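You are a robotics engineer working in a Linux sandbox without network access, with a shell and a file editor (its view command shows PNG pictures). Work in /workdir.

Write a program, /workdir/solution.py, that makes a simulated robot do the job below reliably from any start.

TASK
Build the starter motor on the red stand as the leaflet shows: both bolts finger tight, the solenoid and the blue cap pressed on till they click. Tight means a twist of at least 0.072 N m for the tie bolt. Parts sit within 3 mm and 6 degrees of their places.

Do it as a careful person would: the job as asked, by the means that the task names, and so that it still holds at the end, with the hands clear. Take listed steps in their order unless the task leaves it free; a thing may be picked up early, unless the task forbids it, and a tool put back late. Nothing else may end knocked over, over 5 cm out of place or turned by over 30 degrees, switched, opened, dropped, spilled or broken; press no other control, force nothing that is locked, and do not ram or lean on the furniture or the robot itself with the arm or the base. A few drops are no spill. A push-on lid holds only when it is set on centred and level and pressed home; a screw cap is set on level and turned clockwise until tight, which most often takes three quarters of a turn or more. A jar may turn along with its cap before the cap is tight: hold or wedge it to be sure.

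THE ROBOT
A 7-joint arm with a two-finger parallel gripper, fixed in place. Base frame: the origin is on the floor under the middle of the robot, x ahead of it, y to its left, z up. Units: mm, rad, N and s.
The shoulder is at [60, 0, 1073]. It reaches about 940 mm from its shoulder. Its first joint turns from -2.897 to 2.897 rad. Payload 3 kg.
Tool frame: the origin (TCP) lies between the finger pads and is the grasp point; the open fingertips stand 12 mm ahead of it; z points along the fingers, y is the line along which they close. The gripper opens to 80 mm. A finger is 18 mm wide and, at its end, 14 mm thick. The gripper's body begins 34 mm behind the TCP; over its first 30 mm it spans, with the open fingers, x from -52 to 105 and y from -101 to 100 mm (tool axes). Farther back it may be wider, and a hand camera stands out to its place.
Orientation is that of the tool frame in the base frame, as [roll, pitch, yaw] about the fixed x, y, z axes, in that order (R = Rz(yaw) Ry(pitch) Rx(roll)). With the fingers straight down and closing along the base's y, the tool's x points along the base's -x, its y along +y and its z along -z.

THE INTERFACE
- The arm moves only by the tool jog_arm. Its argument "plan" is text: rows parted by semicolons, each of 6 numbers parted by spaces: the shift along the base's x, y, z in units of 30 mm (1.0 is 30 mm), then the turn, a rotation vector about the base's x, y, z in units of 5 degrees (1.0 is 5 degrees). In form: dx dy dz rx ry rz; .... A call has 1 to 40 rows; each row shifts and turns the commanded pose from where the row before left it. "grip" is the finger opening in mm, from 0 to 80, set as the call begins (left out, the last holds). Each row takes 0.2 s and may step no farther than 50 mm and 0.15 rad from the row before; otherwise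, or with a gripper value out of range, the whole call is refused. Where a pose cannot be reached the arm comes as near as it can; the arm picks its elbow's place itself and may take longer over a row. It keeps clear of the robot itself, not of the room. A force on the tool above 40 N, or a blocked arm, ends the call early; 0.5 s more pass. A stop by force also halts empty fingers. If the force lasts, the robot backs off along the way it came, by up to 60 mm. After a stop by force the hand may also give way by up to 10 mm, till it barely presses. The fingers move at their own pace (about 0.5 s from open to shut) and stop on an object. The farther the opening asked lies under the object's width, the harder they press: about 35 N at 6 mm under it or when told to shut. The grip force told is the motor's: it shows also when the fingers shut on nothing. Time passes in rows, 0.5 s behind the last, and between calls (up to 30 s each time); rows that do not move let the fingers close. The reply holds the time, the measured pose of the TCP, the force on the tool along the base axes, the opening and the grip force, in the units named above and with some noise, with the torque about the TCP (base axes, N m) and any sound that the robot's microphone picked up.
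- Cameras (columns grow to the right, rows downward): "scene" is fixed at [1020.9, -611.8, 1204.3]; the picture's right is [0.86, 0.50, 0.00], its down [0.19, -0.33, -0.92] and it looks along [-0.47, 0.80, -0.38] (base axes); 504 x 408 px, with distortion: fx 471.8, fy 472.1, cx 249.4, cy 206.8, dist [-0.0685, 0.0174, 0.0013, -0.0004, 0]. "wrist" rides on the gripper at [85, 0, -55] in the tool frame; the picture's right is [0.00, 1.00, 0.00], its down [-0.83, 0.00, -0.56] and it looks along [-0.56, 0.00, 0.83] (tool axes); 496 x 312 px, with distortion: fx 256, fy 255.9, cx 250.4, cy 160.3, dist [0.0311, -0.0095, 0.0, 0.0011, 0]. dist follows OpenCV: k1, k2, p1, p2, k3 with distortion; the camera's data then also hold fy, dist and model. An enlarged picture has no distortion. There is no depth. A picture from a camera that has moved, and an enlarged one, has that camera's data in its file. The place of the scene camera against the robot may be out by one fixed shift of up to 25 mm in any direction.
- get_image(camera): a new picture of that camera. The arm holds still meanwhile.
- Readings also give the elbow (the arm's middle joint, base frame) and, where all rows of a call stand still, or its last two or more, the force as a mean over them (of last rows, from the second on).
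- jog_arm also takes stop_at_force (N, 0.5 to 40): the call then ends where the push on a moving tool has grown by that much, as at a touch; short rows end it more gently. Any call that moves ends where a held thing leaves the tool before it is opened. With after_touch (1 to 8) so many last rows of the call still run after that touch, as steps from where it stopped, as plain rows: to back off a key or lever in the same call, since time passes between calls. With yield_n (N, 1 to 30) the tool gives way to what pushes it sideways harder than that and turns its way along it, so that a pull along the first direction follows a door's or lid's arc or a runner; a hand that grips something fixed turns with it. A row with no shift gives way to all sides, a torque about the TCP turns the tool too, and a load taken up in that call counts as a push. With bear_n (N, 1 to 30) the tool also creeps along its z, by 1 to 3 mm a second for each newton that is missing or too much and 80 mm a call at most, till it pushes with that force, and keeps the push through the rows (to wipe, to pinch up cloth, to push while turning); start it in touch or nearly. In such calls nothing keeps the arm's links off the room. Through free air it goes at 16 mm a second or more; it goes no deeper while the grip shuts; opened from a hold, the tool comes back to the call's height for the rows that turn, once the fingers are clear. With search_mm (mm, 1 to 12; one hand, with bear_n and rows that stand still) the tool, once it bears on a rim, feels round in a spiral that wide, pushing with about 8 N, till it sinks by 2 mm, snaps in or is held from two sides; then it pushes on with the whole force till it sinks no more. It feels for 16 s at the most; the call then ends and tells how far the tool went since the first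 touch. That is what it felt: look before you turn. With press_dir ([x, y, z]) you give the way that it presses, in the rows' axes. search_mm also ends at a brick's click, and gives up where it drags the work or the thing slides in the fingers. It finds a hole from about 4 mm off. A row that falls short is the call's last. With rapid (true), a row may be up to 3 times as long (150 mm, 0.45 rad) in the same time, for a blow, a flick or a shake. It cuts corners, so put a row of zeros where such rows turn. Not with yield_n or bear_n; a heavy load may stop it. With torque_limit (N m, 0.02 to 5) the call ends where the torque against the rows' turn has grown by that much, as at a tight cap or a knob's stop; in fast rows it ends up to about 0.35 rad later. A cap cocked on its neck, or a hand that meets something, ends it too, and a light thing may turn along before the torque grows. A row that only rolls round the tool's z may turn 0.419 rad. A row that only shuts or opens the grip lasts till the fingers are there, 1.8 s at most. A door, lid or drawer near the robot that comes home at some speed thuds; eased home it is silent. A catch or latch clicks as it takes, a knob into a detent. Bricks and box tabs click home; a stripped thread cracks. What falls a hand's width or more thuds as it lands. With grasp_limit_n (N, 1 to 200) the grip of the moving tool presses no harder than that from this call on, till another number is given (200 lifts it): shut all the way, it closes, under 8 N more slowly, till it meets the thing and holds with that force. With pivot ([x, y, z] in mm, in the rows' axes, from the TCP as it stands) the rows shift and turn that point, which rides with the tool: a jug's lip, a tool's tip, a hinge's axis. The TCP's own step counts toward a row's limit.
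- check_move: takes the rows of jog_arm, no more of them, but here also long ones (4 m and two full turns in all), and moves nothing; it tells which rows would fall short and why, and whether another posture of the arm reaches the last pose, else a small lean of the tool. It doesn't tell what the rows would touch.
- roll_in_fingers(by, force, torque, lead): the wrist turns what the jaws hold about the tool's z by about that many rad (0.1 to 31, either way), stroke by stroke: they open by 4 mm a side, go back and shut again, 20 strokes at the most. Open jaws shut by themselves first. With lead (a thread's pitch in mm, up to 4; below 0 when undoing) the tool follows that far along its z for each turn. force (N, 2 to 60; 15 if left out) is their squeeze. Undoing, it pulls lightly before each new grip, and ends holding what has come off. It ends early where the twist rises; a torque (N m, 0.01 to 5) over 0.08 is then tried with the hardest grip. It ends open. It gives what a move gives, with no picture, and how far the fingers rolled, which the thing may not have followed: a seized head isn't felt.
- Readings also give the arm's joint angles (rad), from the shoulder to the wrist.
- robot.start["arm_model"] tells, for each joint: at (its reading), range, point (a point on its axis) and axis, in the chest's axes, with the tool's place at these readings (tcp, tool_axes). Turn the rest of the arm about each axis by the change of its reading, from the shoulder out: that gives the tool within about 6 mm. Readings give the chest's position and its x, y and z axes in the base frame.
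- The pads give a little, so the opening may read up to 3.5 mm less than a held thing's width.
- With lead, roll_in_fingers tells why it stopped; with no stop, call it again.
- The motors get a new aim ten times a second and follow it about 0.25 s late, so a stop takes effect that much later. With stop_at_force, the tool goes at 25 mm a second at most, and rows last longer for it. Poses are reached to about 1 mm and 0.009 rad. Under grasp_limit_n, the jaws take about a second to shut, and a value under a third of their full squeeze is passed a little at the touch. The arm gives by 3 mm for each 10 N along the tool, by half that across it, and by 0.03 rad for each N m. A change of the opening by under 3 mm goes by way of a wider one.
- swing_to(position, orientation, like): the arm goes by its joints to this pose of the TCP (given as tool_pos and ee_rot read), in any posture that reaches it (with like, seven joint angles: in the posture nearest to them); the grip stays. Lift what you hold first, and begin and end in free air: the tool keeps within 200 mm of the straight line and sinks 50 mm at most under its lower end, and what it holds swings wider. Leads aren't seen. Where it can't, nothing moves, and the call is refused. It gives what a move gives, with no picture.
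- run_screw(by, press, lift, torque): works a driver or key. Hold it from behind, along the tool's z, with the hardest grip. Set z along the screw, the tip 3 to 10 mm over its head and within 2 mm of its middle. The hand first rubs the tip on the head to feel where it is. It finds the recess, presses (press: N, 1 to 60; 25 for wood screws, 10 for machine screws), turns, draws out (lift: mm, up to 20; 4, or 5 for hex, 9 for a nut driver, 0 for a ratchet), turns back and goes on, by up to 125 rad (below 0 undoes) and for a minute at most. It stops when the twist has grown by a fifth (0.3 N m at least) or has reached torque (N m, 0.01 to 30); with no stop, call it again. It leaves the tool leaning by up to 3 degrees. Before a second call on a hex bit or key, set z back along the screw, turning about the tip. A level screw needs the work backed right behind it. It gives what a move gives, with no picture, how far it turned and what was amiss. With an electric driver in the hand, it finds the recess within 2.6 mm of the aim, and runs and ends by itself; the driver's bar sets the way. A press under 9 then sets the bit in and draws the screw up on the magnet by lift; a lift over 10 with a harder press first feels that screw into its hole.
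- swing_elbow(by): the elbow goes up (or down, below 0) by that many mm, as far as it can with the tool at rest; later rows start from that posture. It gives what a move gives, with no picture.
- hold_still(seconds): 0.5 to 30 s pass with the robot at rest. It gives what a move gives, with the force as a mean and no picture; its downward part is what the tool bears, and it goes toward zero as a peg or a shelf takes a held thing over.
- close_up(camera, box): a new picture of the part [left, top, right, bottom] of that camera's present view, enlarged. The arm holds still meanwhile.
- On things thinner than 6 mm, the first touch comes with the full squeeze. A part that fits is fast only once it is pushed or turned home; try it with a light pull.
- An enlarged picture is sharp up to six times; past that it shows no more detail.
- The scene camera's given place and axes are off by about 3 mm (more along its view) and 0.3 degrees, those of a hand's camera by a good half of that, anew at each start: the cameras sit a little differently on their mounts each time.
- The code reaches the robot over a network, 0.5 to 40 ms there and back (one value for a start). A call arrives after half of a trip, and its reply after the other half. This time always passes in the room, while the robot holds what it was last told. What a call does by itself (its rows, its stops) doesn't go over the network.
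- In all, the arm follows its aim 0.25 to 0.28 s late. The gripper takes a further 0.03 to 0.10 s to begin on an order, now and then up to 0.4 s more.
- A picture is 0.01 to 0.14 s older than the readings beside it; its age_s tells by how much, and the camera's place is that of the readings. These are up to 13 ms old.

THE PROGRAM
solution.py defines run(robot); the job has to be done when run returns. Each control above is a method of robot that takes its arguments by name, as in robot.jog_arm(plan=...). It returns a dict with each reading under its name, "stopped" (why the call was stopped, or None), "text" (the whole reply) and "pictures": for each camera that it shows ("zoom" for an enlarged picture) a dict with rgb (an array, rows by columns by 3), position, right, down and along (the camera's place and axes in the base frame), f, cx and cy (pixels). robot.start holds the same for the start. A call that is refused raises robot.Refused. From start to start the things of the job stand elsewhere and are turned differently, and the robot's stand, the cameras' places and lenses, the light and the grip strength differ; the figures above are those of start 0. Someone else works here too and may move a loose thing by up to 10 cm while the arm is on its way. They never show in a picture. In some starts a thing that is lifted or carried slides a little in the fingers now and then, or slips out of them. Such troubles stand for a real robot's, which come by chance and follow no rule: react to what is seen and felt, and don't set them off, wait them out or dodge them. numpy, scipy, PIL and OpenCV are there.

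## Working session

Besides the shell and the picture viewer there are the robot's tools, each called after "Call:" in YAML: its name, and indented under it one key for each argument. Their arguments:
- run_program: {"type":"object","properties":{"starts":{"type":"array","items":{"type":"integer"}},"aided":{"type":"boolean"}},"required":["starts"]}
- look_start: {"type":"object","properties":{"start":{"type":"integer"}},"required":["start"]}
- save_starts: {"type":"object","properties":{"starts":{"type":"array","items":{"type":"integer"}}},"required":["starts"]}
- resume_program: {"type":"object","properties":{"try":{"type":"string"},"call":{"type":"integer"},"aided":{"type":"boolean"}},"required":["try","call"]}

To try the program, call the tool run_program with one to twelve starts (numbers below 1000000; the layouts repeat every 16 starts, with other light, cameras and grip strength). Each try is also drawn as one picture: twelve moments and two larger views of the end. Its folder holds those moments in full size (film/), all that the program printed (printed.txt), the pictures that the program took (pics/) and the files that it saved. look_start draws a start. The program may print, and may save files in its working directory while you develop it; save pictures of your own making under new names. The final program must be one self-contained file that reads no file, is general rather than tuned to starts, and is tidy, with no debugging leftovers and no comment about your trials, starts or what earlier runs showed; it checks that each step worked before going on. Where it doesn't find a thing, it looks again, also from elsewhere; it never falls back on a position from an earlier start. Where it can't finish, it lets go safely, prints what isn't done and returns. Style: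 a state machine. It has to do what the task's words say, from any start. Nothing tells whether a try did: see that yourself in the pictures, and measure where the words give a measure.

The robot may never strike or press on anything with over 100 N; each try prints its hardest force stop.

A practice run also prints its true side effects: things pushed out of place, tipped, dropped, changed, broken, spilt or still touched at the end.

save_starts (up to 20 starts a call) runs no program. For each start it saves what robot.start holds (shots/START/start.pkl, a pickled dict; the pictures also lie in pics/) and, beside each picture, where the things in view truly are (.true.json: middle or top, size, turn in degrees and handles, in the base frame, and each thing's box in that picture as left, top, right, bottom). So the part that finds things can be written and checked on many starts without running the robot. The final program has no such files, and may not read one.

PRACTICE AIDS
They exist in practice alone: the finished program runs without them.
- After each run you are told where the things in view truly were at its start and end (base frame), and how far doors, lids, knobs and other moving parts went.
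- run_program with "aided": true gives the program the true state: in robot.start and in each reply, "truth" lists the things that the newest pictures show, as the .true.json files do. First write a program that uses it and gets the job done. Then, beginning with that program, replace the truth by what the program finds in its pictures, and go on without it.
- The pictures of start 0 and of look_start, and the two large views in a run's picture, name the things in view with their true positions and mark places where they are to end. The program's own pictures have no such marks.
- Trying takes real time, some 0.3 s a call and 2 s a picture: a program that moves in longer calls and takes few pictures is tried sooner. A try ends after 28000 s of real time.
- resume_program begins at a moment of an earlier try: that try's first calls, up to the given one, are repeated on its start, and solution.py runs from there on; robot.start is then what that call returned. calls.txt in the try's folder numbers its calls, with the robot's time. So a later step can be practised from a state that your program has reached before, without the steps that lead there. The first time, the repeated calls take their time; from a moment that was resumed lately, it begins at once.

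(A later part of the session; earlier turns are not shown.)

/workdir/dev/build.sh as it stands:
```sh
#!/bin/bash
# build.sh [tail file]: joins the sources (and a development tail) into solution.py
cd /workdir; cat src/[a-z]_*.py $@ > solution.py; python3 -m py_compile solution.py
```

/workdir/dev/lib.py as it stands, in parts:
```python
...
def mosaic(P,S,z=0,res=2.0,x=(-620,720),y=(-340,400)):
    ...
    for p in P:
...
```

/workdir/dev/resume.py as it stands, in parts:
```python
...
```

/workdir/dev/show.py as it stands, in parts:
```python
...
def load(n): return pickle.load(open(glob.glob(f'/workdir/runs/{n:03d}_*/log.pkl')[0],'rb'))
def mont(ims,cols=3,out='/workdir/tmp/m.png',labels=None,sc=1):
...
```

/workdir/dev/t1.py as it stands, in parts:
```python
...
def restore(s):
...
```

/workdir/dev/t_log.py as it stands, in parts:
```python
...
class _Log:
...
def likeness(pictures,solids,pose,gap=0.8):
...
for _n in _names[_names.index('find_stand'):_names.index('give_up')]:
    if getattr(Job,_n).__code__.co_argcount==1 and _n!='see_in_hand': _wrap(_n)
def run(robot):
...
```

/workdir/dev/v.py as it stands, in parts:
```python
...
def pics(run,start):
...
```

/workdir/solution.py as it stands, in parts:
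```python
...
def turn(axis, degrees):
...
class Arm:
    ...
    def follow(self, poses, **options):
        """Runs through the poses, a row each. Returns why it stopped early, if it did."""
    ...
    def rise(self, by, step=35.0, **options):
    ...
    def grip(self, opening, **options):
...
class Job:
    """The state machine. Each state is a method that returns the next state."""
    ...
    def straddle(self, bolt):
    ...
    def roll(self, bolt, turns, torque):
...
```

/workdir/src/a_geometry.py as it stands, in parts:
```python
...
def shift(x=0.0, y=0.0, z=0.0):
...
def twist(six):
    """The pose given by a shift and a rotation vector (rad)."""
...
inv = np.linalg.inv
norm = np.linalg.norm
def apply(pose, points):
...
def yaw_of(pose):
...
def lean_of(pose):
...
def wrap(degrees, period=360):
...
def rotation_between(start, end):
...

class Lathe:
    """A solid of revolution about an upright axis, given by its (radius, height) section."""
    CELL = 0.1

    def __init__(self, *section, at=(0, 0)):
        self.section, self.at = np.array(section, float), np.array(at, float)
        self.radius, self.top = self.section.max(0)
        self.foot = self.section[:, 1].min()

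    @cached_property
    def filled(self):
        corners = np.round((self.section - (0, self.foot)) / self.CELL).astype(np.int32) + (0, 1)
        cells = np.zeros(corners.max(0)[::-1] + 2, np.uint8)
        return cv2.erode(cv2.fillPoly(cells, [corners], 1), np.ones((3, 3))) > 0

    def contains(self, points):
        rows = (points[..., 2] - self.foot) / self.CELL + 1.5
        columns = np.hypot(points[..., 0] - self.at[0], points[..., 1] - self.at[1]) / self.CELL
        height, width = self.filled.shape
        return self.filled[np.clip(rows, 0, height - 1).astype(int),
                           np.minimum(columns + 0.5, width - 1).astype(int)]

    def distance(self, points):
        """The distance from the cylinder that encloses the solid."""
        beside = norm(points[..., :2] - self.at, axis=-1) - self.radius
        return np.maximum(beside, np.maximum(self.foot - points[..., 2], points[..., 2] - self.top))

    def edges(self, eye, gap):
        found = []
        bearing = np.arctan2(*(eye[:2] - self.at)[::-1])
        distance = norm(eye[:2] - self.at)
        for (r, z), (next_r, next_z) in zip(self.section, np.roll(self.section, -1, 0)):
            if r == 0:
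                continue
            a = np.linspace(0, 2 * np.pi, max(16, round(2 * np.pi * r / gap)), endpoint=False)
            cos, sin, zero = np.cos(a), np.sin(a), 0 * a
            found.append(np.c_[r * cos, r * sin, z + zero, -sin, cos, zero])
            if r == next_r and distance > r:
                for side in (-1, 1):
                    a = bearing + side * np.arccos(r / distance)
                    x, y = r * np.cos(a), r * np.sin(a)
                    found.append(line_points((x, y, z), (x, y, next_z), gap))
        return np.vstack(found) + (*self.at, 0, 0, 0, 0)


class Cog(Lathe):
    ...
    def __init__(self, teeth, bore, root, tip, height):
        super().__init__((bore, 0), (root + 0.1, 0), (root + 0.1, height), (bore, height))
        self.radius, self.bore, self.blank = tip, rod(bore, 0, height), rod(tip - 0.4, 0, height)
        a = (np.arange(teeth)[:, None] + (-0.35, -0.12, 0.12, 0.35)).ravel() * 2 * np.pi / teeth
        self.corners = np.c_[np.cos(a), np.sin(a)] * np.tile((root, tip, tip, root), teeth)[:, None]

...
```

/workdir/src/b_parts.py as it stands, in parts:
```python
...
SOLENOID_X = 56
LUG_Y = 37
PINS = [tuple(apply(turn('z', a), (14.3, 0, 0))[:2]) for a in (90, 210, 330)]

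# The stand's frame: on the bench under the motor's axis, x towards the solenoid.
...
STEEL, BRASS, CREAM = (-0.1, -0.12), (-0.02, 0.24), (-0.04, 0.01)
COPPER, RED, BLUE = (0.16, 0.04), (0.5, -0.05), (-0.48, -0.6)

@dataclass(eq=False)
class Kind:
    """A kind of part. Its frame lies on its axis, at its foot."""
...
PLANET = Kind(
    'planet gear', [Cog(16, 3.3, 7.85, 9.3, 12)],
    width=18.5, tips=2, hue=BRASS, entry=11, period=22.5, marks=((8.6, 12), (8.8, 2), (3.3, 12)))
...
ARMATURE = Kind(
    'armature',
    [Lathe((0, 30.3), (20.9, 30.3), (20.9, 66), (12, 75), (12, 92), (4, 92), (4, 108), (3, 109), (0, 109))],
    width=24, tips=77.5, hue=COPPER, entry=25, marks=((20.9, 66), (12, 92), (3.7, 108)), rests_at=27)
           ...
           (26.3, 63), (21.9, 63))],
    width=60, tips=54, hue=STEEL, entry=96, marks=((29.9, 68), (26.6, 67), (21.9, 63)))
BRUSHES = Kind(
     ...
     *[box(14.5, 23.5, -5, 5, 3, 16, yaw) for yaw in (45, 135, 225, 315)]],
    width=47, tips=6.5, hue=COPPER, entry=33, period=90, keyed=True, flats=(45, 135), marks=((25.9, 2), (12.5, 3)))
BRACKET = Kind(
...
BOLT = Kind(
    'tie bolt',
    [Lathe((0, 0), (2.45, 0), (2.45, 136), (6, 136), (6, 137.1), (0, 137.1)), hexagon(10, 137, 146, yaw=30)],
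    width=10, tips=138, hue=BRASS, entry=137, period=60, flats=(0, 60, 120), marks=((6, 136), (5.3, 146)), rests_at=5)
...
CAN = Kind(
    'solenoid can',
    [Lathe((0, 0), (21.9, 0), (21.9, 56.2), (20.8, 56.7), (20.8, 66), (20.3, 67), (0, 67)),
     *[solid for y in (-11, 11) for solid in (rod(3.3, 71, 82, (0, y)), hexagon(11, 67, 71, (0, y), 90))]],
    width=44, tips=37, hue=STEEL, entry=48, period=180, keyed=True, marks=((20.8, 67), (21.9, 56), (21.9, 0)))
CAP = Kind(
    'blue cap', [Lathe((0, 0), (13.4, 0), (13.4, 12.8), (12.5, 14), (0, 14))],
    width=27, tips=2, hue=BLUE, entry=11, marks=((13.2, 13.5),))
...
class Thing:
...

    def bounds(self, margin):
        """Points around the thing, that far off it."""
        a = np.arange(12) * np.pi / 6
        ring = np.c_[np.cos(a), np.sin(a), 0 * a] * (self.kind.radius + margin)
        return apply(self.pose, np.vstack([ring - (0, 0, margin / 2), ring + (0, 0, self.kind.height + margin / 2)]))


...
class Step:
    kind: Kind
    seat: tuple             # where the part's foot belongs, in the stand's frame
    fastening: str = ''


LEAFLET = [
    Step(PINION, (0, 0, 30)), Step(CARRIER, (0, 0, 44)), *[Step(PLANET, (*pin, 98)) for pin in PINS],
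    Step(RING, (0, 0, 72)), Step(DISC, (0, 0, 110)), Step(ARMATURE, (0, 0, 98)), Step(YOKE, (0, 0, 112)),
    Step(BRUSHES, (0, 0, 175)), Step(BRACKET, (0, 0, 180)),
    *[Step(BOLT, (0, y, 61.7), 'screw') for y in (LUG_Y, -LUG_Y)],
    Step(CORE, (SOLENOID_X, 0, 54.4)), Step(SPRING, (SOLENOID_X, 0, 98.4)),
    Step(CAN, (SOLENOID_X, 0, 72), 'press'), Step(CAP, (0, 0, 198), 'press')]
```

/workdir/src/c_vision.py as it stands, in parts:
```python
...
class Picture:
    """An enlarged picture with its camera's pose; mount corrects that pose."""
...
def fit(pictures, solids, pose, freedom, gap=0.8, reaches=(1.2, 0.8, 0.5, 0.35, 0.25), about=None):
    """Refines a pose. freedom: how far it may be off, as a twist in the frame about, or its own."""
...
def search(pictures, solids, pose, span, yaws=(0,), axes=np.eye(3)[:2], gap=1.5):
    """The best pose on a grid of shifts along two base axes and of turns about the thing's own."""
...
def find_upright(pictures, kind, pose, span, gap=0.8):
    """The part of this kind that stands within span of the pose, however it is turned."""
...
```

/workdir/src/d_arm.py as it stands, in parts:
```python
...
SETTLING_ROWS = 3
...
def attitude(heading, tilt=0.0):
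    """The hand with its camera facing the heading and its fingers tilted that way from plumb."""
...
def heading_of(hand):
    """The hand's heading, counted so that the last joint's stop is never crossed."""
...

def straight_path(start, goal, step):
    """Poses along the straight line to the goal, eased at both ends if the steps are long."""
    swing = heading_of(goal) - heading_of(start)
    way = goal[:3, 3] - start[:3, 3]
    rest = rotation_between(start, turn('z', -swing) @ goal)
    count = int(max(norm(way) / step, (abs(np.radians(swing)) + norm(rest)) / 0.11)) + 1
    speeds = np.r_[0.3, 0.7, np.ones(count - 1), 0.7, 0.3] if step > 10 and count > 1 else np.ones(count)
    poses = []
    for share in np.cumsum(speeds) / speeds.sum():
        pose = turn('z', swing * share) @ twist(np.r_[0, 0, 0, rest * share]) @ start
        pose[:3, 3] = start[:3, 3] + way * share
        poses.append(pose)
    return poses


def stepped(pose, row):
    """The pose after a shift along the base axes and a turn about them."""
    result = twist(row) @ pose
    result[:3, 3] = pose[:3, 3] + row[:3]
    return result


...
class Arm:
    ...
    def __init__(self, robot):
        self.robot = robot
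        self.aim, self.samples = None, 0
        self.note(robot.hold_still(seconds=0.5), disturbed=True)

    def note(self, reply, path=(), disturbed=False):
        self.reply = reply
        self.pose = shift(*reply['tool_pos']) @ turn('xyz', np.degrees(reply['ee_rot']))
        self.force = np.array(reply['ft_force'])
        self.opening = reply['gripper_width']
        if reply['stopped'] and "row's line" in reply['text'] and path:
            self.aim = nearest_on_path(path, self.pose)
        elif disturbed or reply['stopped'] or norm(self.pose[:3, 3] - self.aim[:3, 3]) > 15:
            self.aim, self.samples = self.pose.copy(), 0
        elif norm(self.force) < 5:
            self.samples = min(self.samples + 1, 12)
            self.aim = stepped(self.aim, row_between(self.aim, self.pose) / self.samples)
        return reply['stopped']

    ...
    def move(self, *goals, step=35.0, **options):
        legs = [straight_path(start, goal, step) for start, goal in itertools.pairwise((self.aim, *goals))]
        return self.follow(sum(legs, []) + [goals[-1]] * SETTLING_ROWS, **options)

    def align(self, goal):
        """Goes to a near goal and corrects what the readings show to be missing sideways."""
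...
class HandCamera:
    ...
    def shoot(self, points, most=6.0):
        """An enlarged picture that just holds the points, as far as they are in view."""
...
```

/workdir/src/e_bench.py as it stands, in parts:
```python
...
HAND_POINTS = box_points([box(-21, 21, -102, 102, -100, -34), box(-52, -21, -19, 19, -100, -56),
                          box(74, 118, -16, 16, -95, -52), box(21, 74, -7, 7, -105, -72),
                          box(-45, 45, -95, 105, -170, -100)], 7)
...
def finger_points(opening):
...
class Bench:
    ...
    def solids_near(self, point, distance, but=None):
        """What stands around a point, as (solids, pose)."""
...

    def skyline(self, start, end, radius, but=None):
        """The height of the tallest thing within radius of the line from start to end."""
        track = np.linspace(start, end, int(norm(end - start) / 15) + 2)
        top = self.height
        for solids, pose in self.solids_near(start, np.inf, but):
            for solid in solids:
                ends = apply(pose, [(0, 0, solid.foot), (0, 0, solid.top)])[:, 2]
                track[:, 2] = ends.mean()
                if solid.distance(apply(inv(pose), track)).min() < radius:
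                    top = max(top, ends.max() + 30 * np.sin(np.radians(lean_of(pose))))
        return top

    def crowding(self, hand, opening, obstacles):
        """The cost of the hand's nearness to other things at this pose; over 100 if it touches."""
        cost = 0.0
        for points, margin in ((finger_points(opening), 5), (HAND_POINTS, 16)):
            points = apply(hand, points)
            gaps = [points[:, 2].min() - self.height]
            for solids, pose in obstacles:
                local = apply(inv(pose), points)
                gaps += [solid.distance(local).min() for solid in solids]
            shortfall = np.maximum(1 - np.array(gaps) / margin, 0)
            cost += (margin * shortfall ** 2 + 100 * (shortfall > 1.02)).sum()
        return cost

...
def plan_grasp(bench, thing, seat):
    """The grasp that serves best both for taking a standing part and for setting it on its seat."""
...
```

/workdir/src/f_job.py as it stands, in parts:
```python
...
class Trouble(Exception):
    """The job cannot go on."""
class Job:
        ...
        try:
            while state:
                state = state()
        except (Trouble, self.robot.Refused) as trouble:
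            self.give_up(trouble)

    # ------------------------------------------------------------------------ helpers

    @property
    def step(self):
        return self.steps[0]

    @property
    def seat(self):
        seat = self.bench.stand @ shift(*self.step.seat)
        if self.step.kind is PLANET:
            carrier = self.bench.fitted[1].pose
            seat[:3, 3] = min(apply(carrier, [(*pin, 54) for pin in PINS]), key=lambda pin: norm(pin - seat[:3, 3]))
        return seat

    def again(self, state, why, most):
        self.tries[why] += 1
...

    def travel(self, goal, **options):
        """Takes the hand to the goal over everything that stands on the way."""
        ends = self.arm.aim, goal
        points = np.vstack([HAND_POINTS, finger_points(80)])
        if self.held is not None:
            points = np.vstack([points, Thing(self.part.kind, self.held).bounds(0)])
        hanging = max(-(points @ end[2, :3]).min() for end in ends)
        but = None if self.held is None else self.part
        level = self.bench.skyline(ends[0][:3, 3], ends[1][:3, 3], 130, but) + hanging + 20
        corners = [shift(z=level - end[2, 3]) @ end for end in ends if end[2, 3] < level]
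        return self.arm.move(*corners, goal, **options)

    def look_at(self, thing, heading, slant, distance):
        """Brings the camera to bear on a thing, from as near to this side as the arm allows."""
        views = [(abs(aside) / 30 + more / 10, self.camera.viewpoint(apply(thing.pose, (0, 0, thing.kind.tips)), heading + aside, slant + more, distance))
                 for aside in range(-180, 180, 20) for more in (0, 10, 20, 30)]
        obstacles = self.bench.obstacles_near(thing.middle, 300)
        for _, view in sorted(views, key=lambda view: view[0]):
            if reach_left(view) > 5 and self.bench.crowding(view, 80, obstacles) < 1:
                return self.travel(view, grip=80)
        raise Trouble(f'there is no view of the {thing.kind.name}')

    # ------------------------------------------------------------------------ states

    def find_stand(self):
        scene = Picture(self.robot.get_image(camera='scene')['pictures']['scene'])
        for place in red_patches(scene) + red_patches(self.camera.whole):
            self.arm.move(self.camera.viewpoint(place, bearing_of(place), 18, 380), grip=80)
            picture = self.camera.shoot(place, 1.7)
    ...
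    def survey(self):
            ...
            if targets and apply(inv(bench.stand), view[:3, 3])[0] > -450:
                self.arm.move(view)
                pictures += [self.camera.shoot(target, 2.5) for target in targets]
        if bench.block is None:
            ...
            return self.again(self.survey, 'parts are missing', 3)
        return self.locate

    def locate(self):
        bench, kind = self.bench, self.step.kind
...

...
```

```bash
cd /workdir; python3 dev/resume.py 20 4 389 test; python3 - <<'E'
s=open('/workdir/solution.py').read()
s+='''
def _test(j):
    arm=j.arm
    def P(t): r=arm.reply; print(t,r['ee_rot'][2],r['wrist_torque'][2],r['gripper_width'],r.get('fingers rolled'),r.get('heard'),(r['stopped'] or '')[:90],round(_t.time()-_Log.t0))
    for tq in (0.16,0.25,0.5):
      for b in j.bench.fitted[-2:]:
        j.straddle(b); arm.grip(0)
        arm.follow([arm.aim @ turn('z', k) for k in range(1,9)], torque_limit=0.2); P('manual')
        j.roll(b,0.2,tq); P(tq); arm.rise(20)
Job.test=_test
'''
open('/workdir/solution.py','w').write(s)
E
```

```text
locate 4
```

Call:
resume_program:
  try: "020_start4"
  call: 389

```text
start 4: the program ran to its end; ended at 1211 s after 57 calls; force stops 0; side effects: none; picture: runs/022_start4/film.png
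truly, at the start (base frame, mm): pinion drive middle [279.0, 438.0, 770.0], turned 33.0 degrees; planet carrier middle [109.0, 668.0, 772.0], turned -124.0 degrees; planet gear middle [192.0, 336.0, 746.0], turned 162.0 degrees; planet gear middle [457.0, 586.0, 746.0], turned 75.0 degrees; planet gear middle [242.0, 394.0, 746.0], turned 163.0 degrees; ring gear middle [555.0, 389.0, 762.0], turned 144.0 degrees; bearing disc middle [485.0, 235.0, 746.0], turned 152.0 degrees; rewound armature middle [229.0, 682.0, 822.0], turned -45.0 degrees; field yoke middle [519.0, 477.0, 774.0], turned -45.0 degrees; brush ring middle [626.0, 46.0, 748.0], turned 52.0 degrees; rear bracket middle [320.0, 257.0, 754.0], turned -49.0 degrees; solenoid core middle [522.0, 309.0, 768.0], turned 20.0 degrees; return spring middle [255.0, 595.0, 802.0], turned -68.0 degrees; tie bolt middle [270.0, 643.0, 818.0], turned -45.0 degrees; tie bolt middle [303.0, 610.0, 818.0], turned -45.0 degrees; solenoid can middle [516.0, 112.0, 781.0], turned -178.0 degrees
truly, at the end (base frame, mm): ring gear middle [385.0, 435.0, 834.0], turned 84.0 degrees; field yoke middle [385.0, 435.0, 886.0], turned -44.0 degrees; rear bracket middle [385.0, 435.0, 934.0], turned -46.0 degrees; solenoid core middle [522.0, 309.0, 768.0], turned 20.0 degrees; return spring middle [255.0, 595.0, 802.0], turned -68.0 degrees; tie bolt middle [412.0, 461.0, 875.0], turned -84.0 degrees; tie bolt middle [359.0, 409.0, 875.0], turned -84.0 degrees; solenoid can middle [516.0, 112.0, 781.0], turned -178.0 degrees; dust cap middle [654.0, 183.0, 747.0], turned -26.0 degrees; leaflet middle [652.0, 616.0, 873.0], turned -48.0 degrees
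truly, parts that move: tool box lid turns from 0 (shut) to 105 (open) degrees: -0 at the start, -0 to -0 on the way, -0 at the end
manual -2.021 0.08 9.3 None None stopped in row 5: the torque grew by the amount asked; the commanded pose is now the measu 19
0.16 3.009 0.0 17.2 1.257 None  48
manual -1.913 0.07 9.4 None None  74
0.16 3.114 0.02 17.3 1.257 None  102
manual -2.033 0.05 9.2 None None stopped in row 5: the torque grew by the amount asked; the commanded pose is now the measu 127
0.25 2.995 -0.01 17.0 1.257 None  161
manual -1.995 0.09 9.3 None None  190
0.25 3.032 -0.01 17.2 1.257 None  219
manual -2.063 0.05 9.4 None None stopped in row 7: the torque grew by the amount asked; the commanded pose is now the measu 245
0.5 2.965 0.03 17.3 1.257 None  273
manual -2.037 0.07 9.4 None None stopped in row 8: the torque grew by the amount asked; the commanded pose is now the measu 291
0.5 2.988 -0.01 16.9 1.257 None  321
```

```bash
cd /workdir/dev; cat > t2.py <<'E'
from v import *
import json
def filepics(run,start,lo,hi,M):
    P=[]
    for f in sorted(glob.glob(f'../runs/{run:03d}_start{start}/pics/*_zoom.json')):
        n=int(f.split('/')[-1].split('_')[0])
        if lo<=n<=hi:
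            d=json.load(open(f)); d['rgb']=cv2.imread(f[:-4]+'png')[...,::-1].copy(); P.append((n,d))
    return P
if __name__=='__main__':
    D,_=pics(13,3); s=D['snaps'][61]
    P=filepics(13,3,70,140,s['mount']); print({k:v for k,v in P[0][1].items() if k!='rgb'})
    P=[Picture(d,s['mount']) for n,d in P]
    mont([mosaic(P[:len(P)//2],s['stand'],res=1,x=(-400,250),y=(-100,350)),mosaic(P[len(P)//2:],s['stand'],res=1,x=(-400,250),y=(-100,350))],2)
E
python3 t2.py
```

```text
{'position': [527.0, 550.6, 842.4], 'right': [-0.865, -0.5017, 0.0032], 'down': [-0.3593, 0.6238, 0.6941], 'along': [-0.3502, 0.5992, -0.7199], 'f': 420.2, 'cx': 237.8, 'cy': 79.1, 'age_s': 0.122}
```

View /workdir/tmp/m.png

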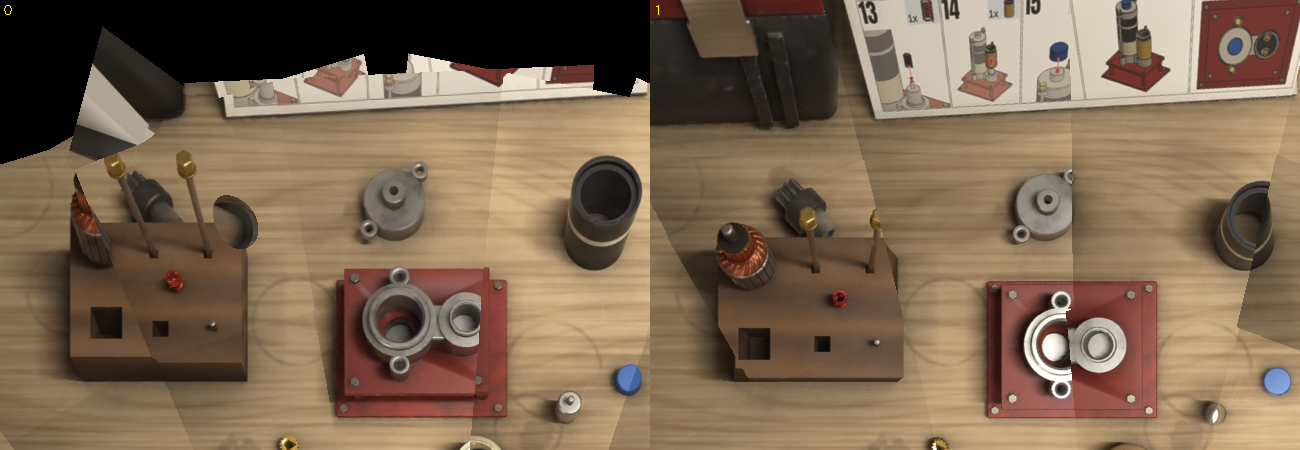

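```bash
cd /workdir/src; python3 - <<'E'
s=open('a_geometry.py').read()
a=s.index("    def distance(self, points):\n        \"\"\"The distance from the cylinder"); b=s.index("    def edges(self, eye, gap):\n        found = []\n        bearing")
s=s[:a]+'''    @cached_property
    def shoulders(self):
        """The corners of the section that no other corner both overtops and outreaches."""
        return np.array([corner for corner in self.section if (self.section >= corner).all(1).sum() == 1])

    def distance(self, points):
        """The distance from the solid, with its hollows filled."""
        radii, heights = norm(points[..., :2] - self.at, axis=-1), points[..., 2]
        outside = np.min([np.maximum(radii - r, heights - z) for r, z in self.shoulders], 0)
        return np.maximum(outside, self.foot - heights)

    def hulls(self):
        """Sets of points whose convex hulls make up the solid."""
        return [np.vstack([circle(r, self.foot), circle(r, z)]) + (*self.at, 0) for r, z in self.shoulders]

'''+s[b:]
s=s.replace('''class Lathe:
''','''def circle(radius, z):
    a = np.arange(16) * np.pi / 8
    return np.c_[radius * np.cos(a), radius * np.sin(a), z + 0 * a]


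class Lathe:
''')
s=s.replace('''        a = (np.arange(teeth)''','''        self.shoulders = np.array([(tip, height)])
        a = (np.arange(teeth)''')
s=s.replace('''    def edges(self, eye, gap):
        found = []
        for a, b in zip(self.corners''','''    def hulls(self):
        return [np.array([(*corner, z) for corner in self.corners for z in (self.foot, self.top)])]

    def edges(self, eye, gap):
        found = []
        for a, b in zip(self.corners''')
open('a_geometry.py','w').write(s)

s=open('b_parts.py').read()
a=s.index("        a = np.arange(12) * np.pi / 6"); b=s.index("@dataclass\nclass Step")
s=s[:a]+'''        radius = self.kind.radius + margin
        return apply(self.pose, np.vstack([circle(radius, z) for z in (-margin / 2, self.kind.height + margin / 2)]))


'''+s[b:]
s=s.replace('''    def bounds(self''','''    @property
    def neck(self):
        """The thing's frame, raised to where it is gripped."""
        return self.pose @ shift(z=self.kind.tips + 4)

    def bounds(self''')
s=s.replace("Step(CAP, (0, 0, 198)","Step(CAP, (0, 0, 199)")
s=s.replace("tips=54, hue=STEEL, entry=96","tips=54, hue=STEEL, entry=62").replace("tips=6.5, hue=COPPER, entry=33","tips=6.5, hue=COPPER, entry=16")
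open('b_parts.py','w').write(s)

s=open('d_arm.py').read()
a=s.index("def straight_path"); b=s.index("def stepped")
s=s[:a]+'''def blend(start, goal, share):
    """The hand's pose that share of the way from start to goal."""
    swing = heading_of(goal) - heading_of(start)
    rest = rotation_between(start, turn('z', -swing) @ goal)
    pose = turn('z', swing * share) @ twist(np.r_[0, 0, 0, rest * share]) @ start
    pose[:3, 3] = start[:3, 3] + (goal - start)[:3, 3] * share
    return pose


def rows_needed(start, goal, step):
    swing = heading_of(goal) - heading_of(start)
    angle = abs(np.radians(swing)) + norm(rotation_between(start, turn('z', -swing) @ goal))
    return max(norm((goal - start)[:3, 3]) / step, angle / 0.11, 1e-6)


def rows_along(corners, step):
    """Poses along the lines through the corners, eased at both ends if the steps are long."""
    marks = np.cumsum([0, *(rows_needed(*pair, step) for pair in itertools.pairwise(corners))])
    count = int(marks[-1]) + 1
    speeds = np.r_[0.3, 0.7, np.ones(count - 1), 0.7, 0.3] if step > 10 and count > 1 else np.ones(count)
    places = np.interp(np.cumsum(speeds[:-1]) / speeds.sum() * marks[-1], marks, np.arange(len(marks)))
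    return [blend(*corners[int(place):int(place) + 2], place % 1) for place in places] + [corners[-1]]


'''+s[b:]
s=s.replace("legs = [straight_path(start, goal, step) for start, goal in itertools.pairwise((self.aim, *goals))]","legs = [rows_along(ends, step) for ends in itertools.pairwise((self.aim, *goals))]")
s=s.replace("        self.aim, self.samples = None, 0\n","        self.aim, self.samples, self.sounds = None, 0, ''\n")
s=s.replace("        self.opening = reply['gripper_width']\n","        self.opening = reply['gripper_width']\n        self.sounds += f' {reply.get(\"heard\") or \"\"}'.rstrip()\n")
open('d_arm.py','w').write(s)

s=open('e_bench.py').read()
a=s.index("    def skyline"); b=s.index("    def crowding")
s=s[:a]+'''    def relief(self, margin, but=None):
        """A function that gives the height of whatever stands within margin of points."""
        hulls = [apply(inv(self.chart.frame) @ pose, hull)
                 for solids, pose in self.solids_near(self.stand[:3, 3], np.inf, but)
                 for solid in solids for hull in solid.hulls()]
        heights = np.zeros(self.chart.size[::-1], np.float32)
        for hull in sorted(hulls, key=lambda hull: hull[:, 2].max()):
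            cv2.fillConvexPoly(heights, cv2.convexHull(hull[:, :2].round().astype(np.int32)), hull[:, 2].max())
        heights = cv2.dilate(heights, cv2.getStructuringElement(cv2.MORPH_ELLIPSE, (2 * margin + 1,) * 2))
        for solid in self.clutter:
            cv2.fillConvexPoly(heights, solid.corners.astype(np.int32), solid.top)

        def height_at(points):
            cells = np.clip(apply(inv(self.chart.frame), points)[..., :2], 0, self.chart.size - 1).astype(int)
            return self.height + heights[cells[..., 1], cells[..., 0]]
        return height_at

'''+s[b:]
s=s.replace('''        a = np.arange(12) * np.pi / 6
        points = np.vstack([np.c_[0.85 * r * np.cos(a), 0.85 * r * np.sin(a), z + 0 * a]
                            for r, z in body.section if r > body.radius / 2])
''','''        points = np.vstack([circle(0.85 * r, z) for r, z in body.section if r > body.radius / 2])
''')
s+='''

def at_height(pose, z):
    return shift(z=z - pose[2, 3]) @ pose


def lowest_heights(relief, track, points):
    """For each pose of the hand: the TCP's height at which these points of it would just touch."""
    placed = np.array([apply(at_height(pose, 0), points) for pose in track])
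    return (relief(placed) - placed[..., 2]).max(1)


def high_route(bench, start, goal):
    """The corners of a way for the empty hand: up, over everything, and down."""
    track = [start, *rows_along((start, goal), 10)]
    points = np.vstack([HAND_POINTS[::3], finger_points(0)[::9], finger_points(80)[::9]])
    level = lowest_heights(bench.relief(15), track, points).max() + 15
    if norm((goal - start)[:2, 3]) > 90:
        level = max(level, bench.height + 130)
    return [at_height(end, level) for end in (start, goal) if end[2, 3] < level] + [goal]


def low_route(bench, start, goal, part, held):
    """The corners of a way on which a carried part would fall least far."""
    relief = bench.relief(12, but=part)
    points = np.vstack([HAND_POINTS[::3], finger_points(part.kind.width)[::9], Thing(part.kind, held).bounds(0)])
    way = (goal - start)[:3, 3]
    across = np.cross(way, (0, 0, 1)) / max(norm(way[:2]), 150)
    routes = []
    for aside, where in [(0, 0.5), *itertools.product((-150, -100, -50, 50, 100, 150), (0.2, 0.5, 0.8))]:
        corner = shift(*across * aside) @ blend(start, goal, where)
        track = [start, *rows_along((start, corner, goal), 10)]
        heights = lowest_heights(relief, track, points) + 12
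        heights = np.maximum(heights[1:], heights[:-1])
        route = [at_height(end, z) for z, ends in zip(heights, itertools.pairwise(track)) for end in ends]
        over_bench = apply(inv(bench.stand), corner[:3, 3])[1] > -170
        if not aside or over_bench and min(map(reach_left, route[::3])) > 0:
            routes.append(((heights - start[2, 3] + 25).sum() + 5 * abs(np.diff(heights)).sum(), route))
    return [start, *min(routes, key=lambda route: route[0])[1], goal]
'''
open('e_bench.py','w').write(s)

s=open('f_job.py').read()
a=s.index("    def travel("); b=s.index("    def look_at")
s=s[:a]+'''    def travel(self, goal, opening):
        """Takes the empty hand to the goal. The fingers move only once they are clear."""
        route = high_route(self.bench, self.arm.aim, goal)
        if len(route) > 1 and route[0][2, 3] > self.arm.aim[2, 3] and abs(opening - self.arm.opening) > 1:
            self.arm.move(route.pop(0))
        if self.arm.move(*route, grip=float(opening)):
            raise Trouble('the arm met something on its way')

'''+s[b:]
s=s.replace("self.travel(view, grip=80)","self.travel(view, 80)")
s=s.replace("apply(thing.pose, (0, 0, thing.kind.tips)),","thing.neck[:3, 3],")
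s=s.replace('''    # ------------------------------------------------------------------------ states
''','''    def shoot(self, thing, margin=8, but=None):
        """A picture of a thing that knows what else may hide it."""
        picture = self.camera.shoot(thing.bounds(margin))
        picture.screens += self.bench.solids_near(thing.middle, 130, but or thing)
        return picture

    def refit(self, pictures, thing, span=1.6):
        """Finds a part again that stands about where it was, and returns its likeness."""
        kind = thing.kind
        spins = kind.period and not kind.keyed
        yaws = np.arange(0, kind.period, 2.5) if spins else np.arange(-12, 13, 2) if kind.keyed else (0,)
        thing.pose = search(pictures, kind.solids, thing.pose, span, yaws)
        lean = 0.01 * (kind is not BOLT)
        thing.pose = fit(pictures, kind.solids, thing.pose, (1, 1, 1, lean, lean, 0.05 * bool(kind.period)), about=thing.neck)
        return likeness(pictures, kind.solids, thing.pose)

    def straddle(self, bolt):
        """Sets the open fingers plumb around a bolt's head."""
        head = apply(bolt.pose, (0, 0, BOLT.tips + 12.5))
        hand = min((shift(*head) @ attitude(yaw_of(bolt.pose) + 30 + 60 * k) for k in range(6)), key=posture_cost)
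        self.travel(shift(z=15) @ hand, 18)
        if self.arm.move(hand, step=3, stop_at_force=5) or self.arm.align(hand):
            raise Trouble("the fingers did not get around a bolt's head")

    def roll(self, bolt, turns, torque):
        """Turns a bolt in. Returns whether the twist rose to the torque, and how far the fingers rolled."""
        reply = self.robot.roll_in_fingers(by=float(2 * np.pi * turns), force=20, torque=torque, lead=BOLT_PITCH)
        self.arm.note(reply, disturbed=True)
        return 'torque asked' in (reply['stopped'] or ''), reply['fingers rolled'] / (2 * np.pi)

    # ------------------------------------------------------------------------ states
''')
a=s.index("    def locate(self)")
s=s[:a]+'''    def choose(self):
        """Picks the next part, and checks that those around its way still stand where they did."""
        bench = self.bench
        plans = [(plan_grasp(bench, thing, self.seat), thing) for thing in bench.loose if thing.kind is self.step.kind]
        self.grasp, self.part = min(plans, key=lambda plan: plan[0].cost)
        if self.grasp.grip is None:
            raise Trouble(f'the {self.part.kind.name} is out of reach')
        return self.locate

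    def locate(self):
        part, kind = self.part, self.part.kind
        self.look_at(part, heading_of(part.pose @ self.grasp.grip), 22, 160 + kind.height - kind.tips)
        self.views = [self.shoot(part)]
        seen = find_upright(self.views, kind, part.pose, 6)
        if kind in (ARMATURE, BOLT):
            seen.pose = fit(self.views, kind.solids, seen.pose, (2, 2, 0, 0.03, 0.03, 0.05 * bool(kind.period)),
                            reaches=(2.4, 2, 1.5, 1, 0.6, 0.3), about=seen.neck)
        if likeness(self.views, kind.solids, seen.pose) < 0.3:
            return self.lose
        part.pose = seen.pose
        self.grasp = plan_grasp(self.bench, part, self.seat)
        return self.choose if self.grasp.grip is None else self.approach

    def approach(self):
        part, kind = self.part, self.part.kind
        self.travel(shift(z=kind.height - kind.tips + 15) @ part.pose @ self.grasp.grip, self.grasp.opening)
        self.views.append(self.shoot(part, 5))
        lean = 0.03 * (lean_of(part.pose) > 0.01)
        pose = fit(self.views, kind.solids, part.pose, (2, 2, 0.2, lean, lean, 0.05 * bool(kind.period)), about=part.neck)
        if likeness(self.views[-1:], kind.solids, pose) < 0.18:
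            return self.again(self.locate, 'the part was not where it had been seen', 4)
        part.pose = pose
        return self.take

    def take(self):
        arm, part, kind = self.arm, self.part, self.part.kind
        hand = part.pose @ self.grasp.grip
        arm.align(shift(z=kind.height - kind.tips + 5) @ hand)
        if arm.move(hand, step=3, stop_at_force=5):
            return self.back_off
        arm.grip(0)
        if not -4.5 < arm.opening - kind.width < 3:
            return self.back_off
        hand, pictures = arm.pose, [self.shoot(part, 6)]
        across = hand[:3, 1]
        pose = shift(*across * ((hand - part.neck)[:3, 3] @ across)) @ part.pose
        pose = search(pictures, kind.solids, pose, 1.2, np.arange(-9, 10, 1.5) if kind is PLANET else (0,),
                      np.array([across, 0.4 * np.cross(across, (0, 0, 1))]))
        pose = fit(pictures, kind.solids, pose, (0.4, 0.5, 0.3, 0.01, 0.01, 0.03 * bool(kind.period)), about=Thing(kind, pose).neck)
        self.held, part.score = inv(hand) @ pose, likeness(pictures, kind.solids, pose)
        sunk = self.bench.relief(1, but=part)(pose[:3, 3]) - pose[2, 3]
        if sunk > 3:
            arm.move(shift(*pose[:3, 2] * (sunk + 3)) @ arm.aim, step=6)
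        return self.carry

    def back_off(self):
        self.arm.grip(self.grasp.opening)
        self.arm.rise(self.part.kind.height - self.part.kind.tips + 15, step=6)
        return self.again(self.locate, 'the part could not be gripped', 4)

    def lose(self):
        self.held = None
        self.bench.loose.remove(self.part)
        self.tries['parts are missing'] = 0
        return self.again(self.survey, 'the part was lost', 5)

    def carry(self):
        arm = self.arm
        goal = shift(z=self.part.kind.entry + 8) @ self.grasp.place @ inv(self.held)
        if self.holds():
            route = rows_along(low_route(self.bench, arm.aim, goal, self.part, self.held), 22)
            if arm.follow(route + [goal] * SETTLING_ROWS) and self.holds():
                raise Trouble('the arm met something on its way')
        return self.check_grip if self.holds() else self.lose

    def holds(self):
        return self.arm.opening > 3

    def check_grip(self):
        """Sees how the part lies in the fingers now."""
        kind, hand = self.part.kind, self.arm.pose
        carried = Thing(kind, hand @ self.held)
        pictures = [self.shoot(carried, 12, but=self.part)]
        freedom = (0.4, 0.4, 0.3, 0.01, 0.01, 0.02 * bool(kind.period))
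        pose = fit(pictures, kind.solids, carried.pose, freedom, about=carried.neck)
        score = likeness(pictures, kind.solids, pose)
        if score < 0.75 * self.part.score:
            for tilt in range(-12, 13, 3):
                trial = Thing(kind, search(pictures, kind.solids, hand @ turn('y', tilt) @ self.held, 9,
                                           axes=np.array([(0, 0, 1), 0.4 * np.cross(hand[:3, 1], (0, 0, 1))])))
                trial.pose = fit(pictures, kind.solids, trial.pose, (1, 0.4, 1, 0.01, 0.03, freedom[5]), 1.5, about=hand)
                if (value := likeness(pictures, kind.solids, trial.pose, 1.5) - 0.05) > score:
                    pose, score = trial.pose, value
            likeness(pictures, kind.solids, pose)
        self.held = inv(hand) @ pose
        return self.insert

    def insert(self):
        arm, kind = self.arm, self.part.kind
        home = shift(z=self.step.proud) @ self.grasp.place @ inv(self.held)
        left = kind.entry + 4 - self.step.proud
        arm.align(shift(z=left) @ home)
        for _ in range(5):
            heights = [left]
            while heights[-1] > (1.5 if kind is CAN else -5):
                heights.append(heights[-1] - (3 if 6 < heights[-1] < left - 8 else 1))
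            touched = arm.follow([shift(z=height - left) @ arm.aim for height in heights[1:]], stop_at_force=8)
            before = left = arm.pose[2, 3] - home[2, 3]
            if left < 1.2 or not touched or not self.holds():
                break
            arm.follow([arm.aim] * 4, bear_n=10, search_mm=3, press_dir=[0, 0, -1])
            left = arm.pose[2, 3] - home[2, 3]
            if left < 2 or before - left < 0.7:
                break
        if not self.holds():
            self.part.pose, self.held = shift(z=self.step.proud) @ self.grasp.place, None
            return self.inspect
        if left > 2.5:
            arm.rise(kind.entry + 8 - self.step.proud - left, step=5)
            return self.again(self.check_grip, 'the part would not go in', 4)
        return self.release

    def release(self):
        arm, part = self.arm, self.part
        part.pose, self.held = shift(z=self.step.proud) @ self.grasp.place, None
        arm.grip(part.kind.width + 6)
        arm.rise(part.kind.height - part.kind.tips + 15, step=5)
        return self.inspect

    def inspect(self):
        part, kind = self.part, self.part.kind
        pictures = [self.shoot(part)]
        self.look_at(part, heading_of(self.arm.aim) + 50, 22, 130 + kind.height - kind.tips)
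        pictures.append(self.shoot(part))
        if self.refit(pictures, part) < 0.25:
            return self.lose
        off = inv(self.seat) @ part.pose
        turned = abs(wrap(yaw_of(off), kind.period)) if kind.keyed else 0
        if norm(off[:2, 3]) > 2.5 or off[2, 3] > self.step.proud + 1.6 or max(turned, lean_of(off)) > 3.5:
            return self.again(self.locate, 'the part does not sit right', 3)
        return {'screw': self.run_down, 'press': self.press}.get(self.step.fastening, self.tick_off)

    def run_down(self):
        """Screws a bolt in till just short of the bracket, which one tight bolt alone would tip."""
        bolt = self.part
        gap = (inv(self.seat) @ bolt.pose)[2, 3]
        if gap < 0.6:
            return self.tighten if self.bench.fitted[-1].kind is BOLT else self.tick_off
        self.straddle(bolt)
        _, turns = self.roll(bolt, min((gap - 0.25) / BOLT_PITCH, 4), 0.08)
        self.arm.rise(18, step=6)
        pictures = [self.shoot(bolt)]
        trials = [Thing(BOLT, shift(z=-sunk) @ bolt.pose) for sunk in np.arange(turns * BOLT_PITCH, -0.5, -1)]
        bolt.pose = max(trials, key=lambda trial: self.refit(pictures, trial, 0.6)).pose
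        return self.again(self.run_down, 'the bolt does not go in', 7)

    def tighten(self):
        """Tightens the two bolts in turn, till neither gives any more."""
        done = self.tries['the bolts do not come tight']
        torque = (0.06, 0.15)[done] if done < 2 else 0.11
        firm = done >= 2
        for bolt in (self.bench.fitted[-1], self.part):
            self.straddle(bolt)
            reached, turns = self.roll(bolt, 0.3 if done == 1 else 0.6, torque)
            firm = firm and reached and turns < 0.05
            self.arm.rise(18, step=6)
            self.refit([self.shoot(bolt)], bolt, 0.6)
        return self.tick_off if firm else self.again(self.tighten, 'the bolts do not come tight', 6)

    def press(self):
        """Presses on the part with the shut fingertips till it clicks."""
        arm, part = self.arm, self.part
        if not self.clicked():
            rise = part.kind.height - part.kind.tips
            hand = shift(*(part.pose - self.grasp.place)[:3, 3]) @ shift(z=rise) @ self.grasp.place @ self.grasp.grip
            self.travel(shift(z=8) @ hand, 0)
            if arm.rise(-28, step=1.2, stop_at_force=4):
                arm.rise(-7, step=1.5)
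            arm.rise(25, step=5)
        return self.tick_off if self.clicked() else self.again(self.locate, 'the part does not click', 3)

    def clicked(self):
        return 'snap' in self.arm.sounds or 'click' in self.arm.sounds

    def tick_off(self):
        self.bench.loose.remove(self.part)
        self.bench.fitted.append(self.part)
        self.steps.pop(0)
        self.tries.clear()
        self.arm.sounds = ''
        return self.choose if self.steps else self.finish

    def finish(self):
        self.arm.rise(80)
        print('The starter motor is built.')

    def give_up(self, trouble):
        print('Not done:', trouble, self.step.kind.name)


def run(robot):
    job = Job(robot)
    job.run(job.find_stand)
'''
s=s.replace("        return self.locate\n\n    def choose","        return self.choose\n\n    def choose")
s=s.replace("self.arm.move(view)\n","self.arm.move(view, grip=80)\n")
open('f_job.py','w').write(s)
s=open('b_parts.py').read()
s=s.replace("    fastening: str = ''\n","    fastening: str = ''\n    proud: float = 0        # it rests this much higher before it is fastened\n").replace("'screw')","'screw', 6)").replace("LUG_Y = 37\n","LUG_Y = 37\nBOLT_PITCH = 1.0\n")
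open('b_parts.py','w').write(s)
s=open('../dev/t_log.py').read()
s=s.replace("_n!='see_in_hand'","_n not in('holds','clicked')")
open('../dev/t_log.py','w').write(s)
E
cd ../dev; cat > t3.py <<'E'
from t1 import *
for r in (16,20):
    D,P=pics(r,4)
    for c,s in D['snaps'].items():
        if s['state']=='carry':
            b,j=restore(s); t=j['part']; t0=time.time()
            g=plan_grasp(b,t,b.stand@shift(*LEAFLET[-s['steps']].seat)); t1=time.time()
            goal=shift(z=t.kind.entry+8)@j['grasp'].place@inv(j['held'])
            R=rows_along(low_route(b,s['aim'],goal,t,j['held']),22); t2=time.time(); H=high_route(b,goal,s['aim'])
            print(t.kind.name,round(g.cost,1),round(t1-t0,1),round(t2-t1,1),round(time.time()-t2,1),[round((p@j['held'])[2,3]-740) for p in R],max(norm(rotation_between(*q)) for q in itertools.pairwise(R)).round(3))
E
python3 t3.py
```

```text
ring gear 1.0 0.2 0.1 0.0 [12, 18, 21, 34, 54, 62, 62, 67, 82, 89, 89, 100, 109, 119, 122, 122, 122, 122, 118] 0.097
bearing disc 3.4 0.6 0.1 0.0 [12, 12, 12, 12, 12, 18, 18, 36, 56, 62, 62, 71, 84, 89, 104, 124, 129, 129, 129, 129, 125] 0.023
armature 0.1 0.1 0.1 0.0 [62, 64, 67, 65, 64, 64, 64, 64, 64, 46, 25, 12, 12, 12, 12, 12, 12, 13, 18, 26, 47, 62, 62, 81, 102, 123, 129, 135, 135, 135, 131] 0.043
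field yoke 7.8 1.1 0.1 0.0 [11, 13, 18, 36, 57, 62, 74, 84, 103, 123, 138, 158, 176, 187, 202, 219, 219, 217, 202, 188, 182] 0.001
brush ring 2.2 0.1 0.2 0.0 [11, 12, 12, 22, 23, 23, 23, 16, 12, 12, 12, 12, 12, 12, 12, 12, 27, 39, 60, 71, 72, 84, 89, 110, 130, 138, 145, 166, 187, 192, 202, 219, 219, 211, 202, 199] 0.067
rear bracket 0.0 0.0 0.1 0.0 [12, 12, 12, 12, 12, 12, 12, 18, 31, 47, 67, 81, 101, 114, 127, 133, 153, 174, 195, 203, 213, 219, 219, 203, 200, 210, 216] 0.006
tie bolt 3.2 0.4 0.1 0.0 [62, 64, 64, 64, 64, 48, 27, 12, 12, 12, 12, 12, 12, 12, 15, 29, 36, 57, 62, 81, 93, 114, 135, 156, 177, 198, 210, 210, 207] 0.016
tie bolt 3.1 0.5 0.1 0.0 [61, 64, 64, 65, 76, 64, 64, 64, 53, 32, 12, 12, 12, 12, 12, 12, 12, 12, 12, 20, 25, 42, 62, 65, 76, 96, 117, 138, 159, 180, 200, 210, 210, 207] 0.027
solenoid core 10.5 2.5 0.1 0.0 [12, 12, 12, 12, 12, 18, 29, 44, 62, 62, 78, 86, 89, 89, 93, 92, 85] 0.101
return spring 8.5 1.9 0.1 0.0 [64, 69, 76, 76, 69, 64, 56, 45, 30, 30, 29, 29, 29, 29, 29, 30, 39, 60, 81, 102, 122, 143, 151, 166, 180, 198, 212, 219, 219, 219, 210, 210, 201, 181, 160, 139, 125, 118] 0.048
solenoid can 8.2 1.2 0.1 0.0 [12, 12, 12, 12, 12, 12, 12, 12, 12, 12, 12, 12, 12, 12, 12, 16, 18, 32, 54, 62, 84, 89, 100, 122, 130, 130, 134, 155, 176, 198, 210, 192, 171, 149, 134, 128] 0.106
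blue cap 2.6 0.2 0.2 0.0 [12, 12, 12, 12, 12, 12, 12, 12, 12, 12, 14, 14, 12, 12, 12, 12, 12, 12, 12, 33, 54, 75, 89, 99, 109, 131, 152, 163, 179, 196, 212, 219, 221, 221, 221, 217] 0.014
```

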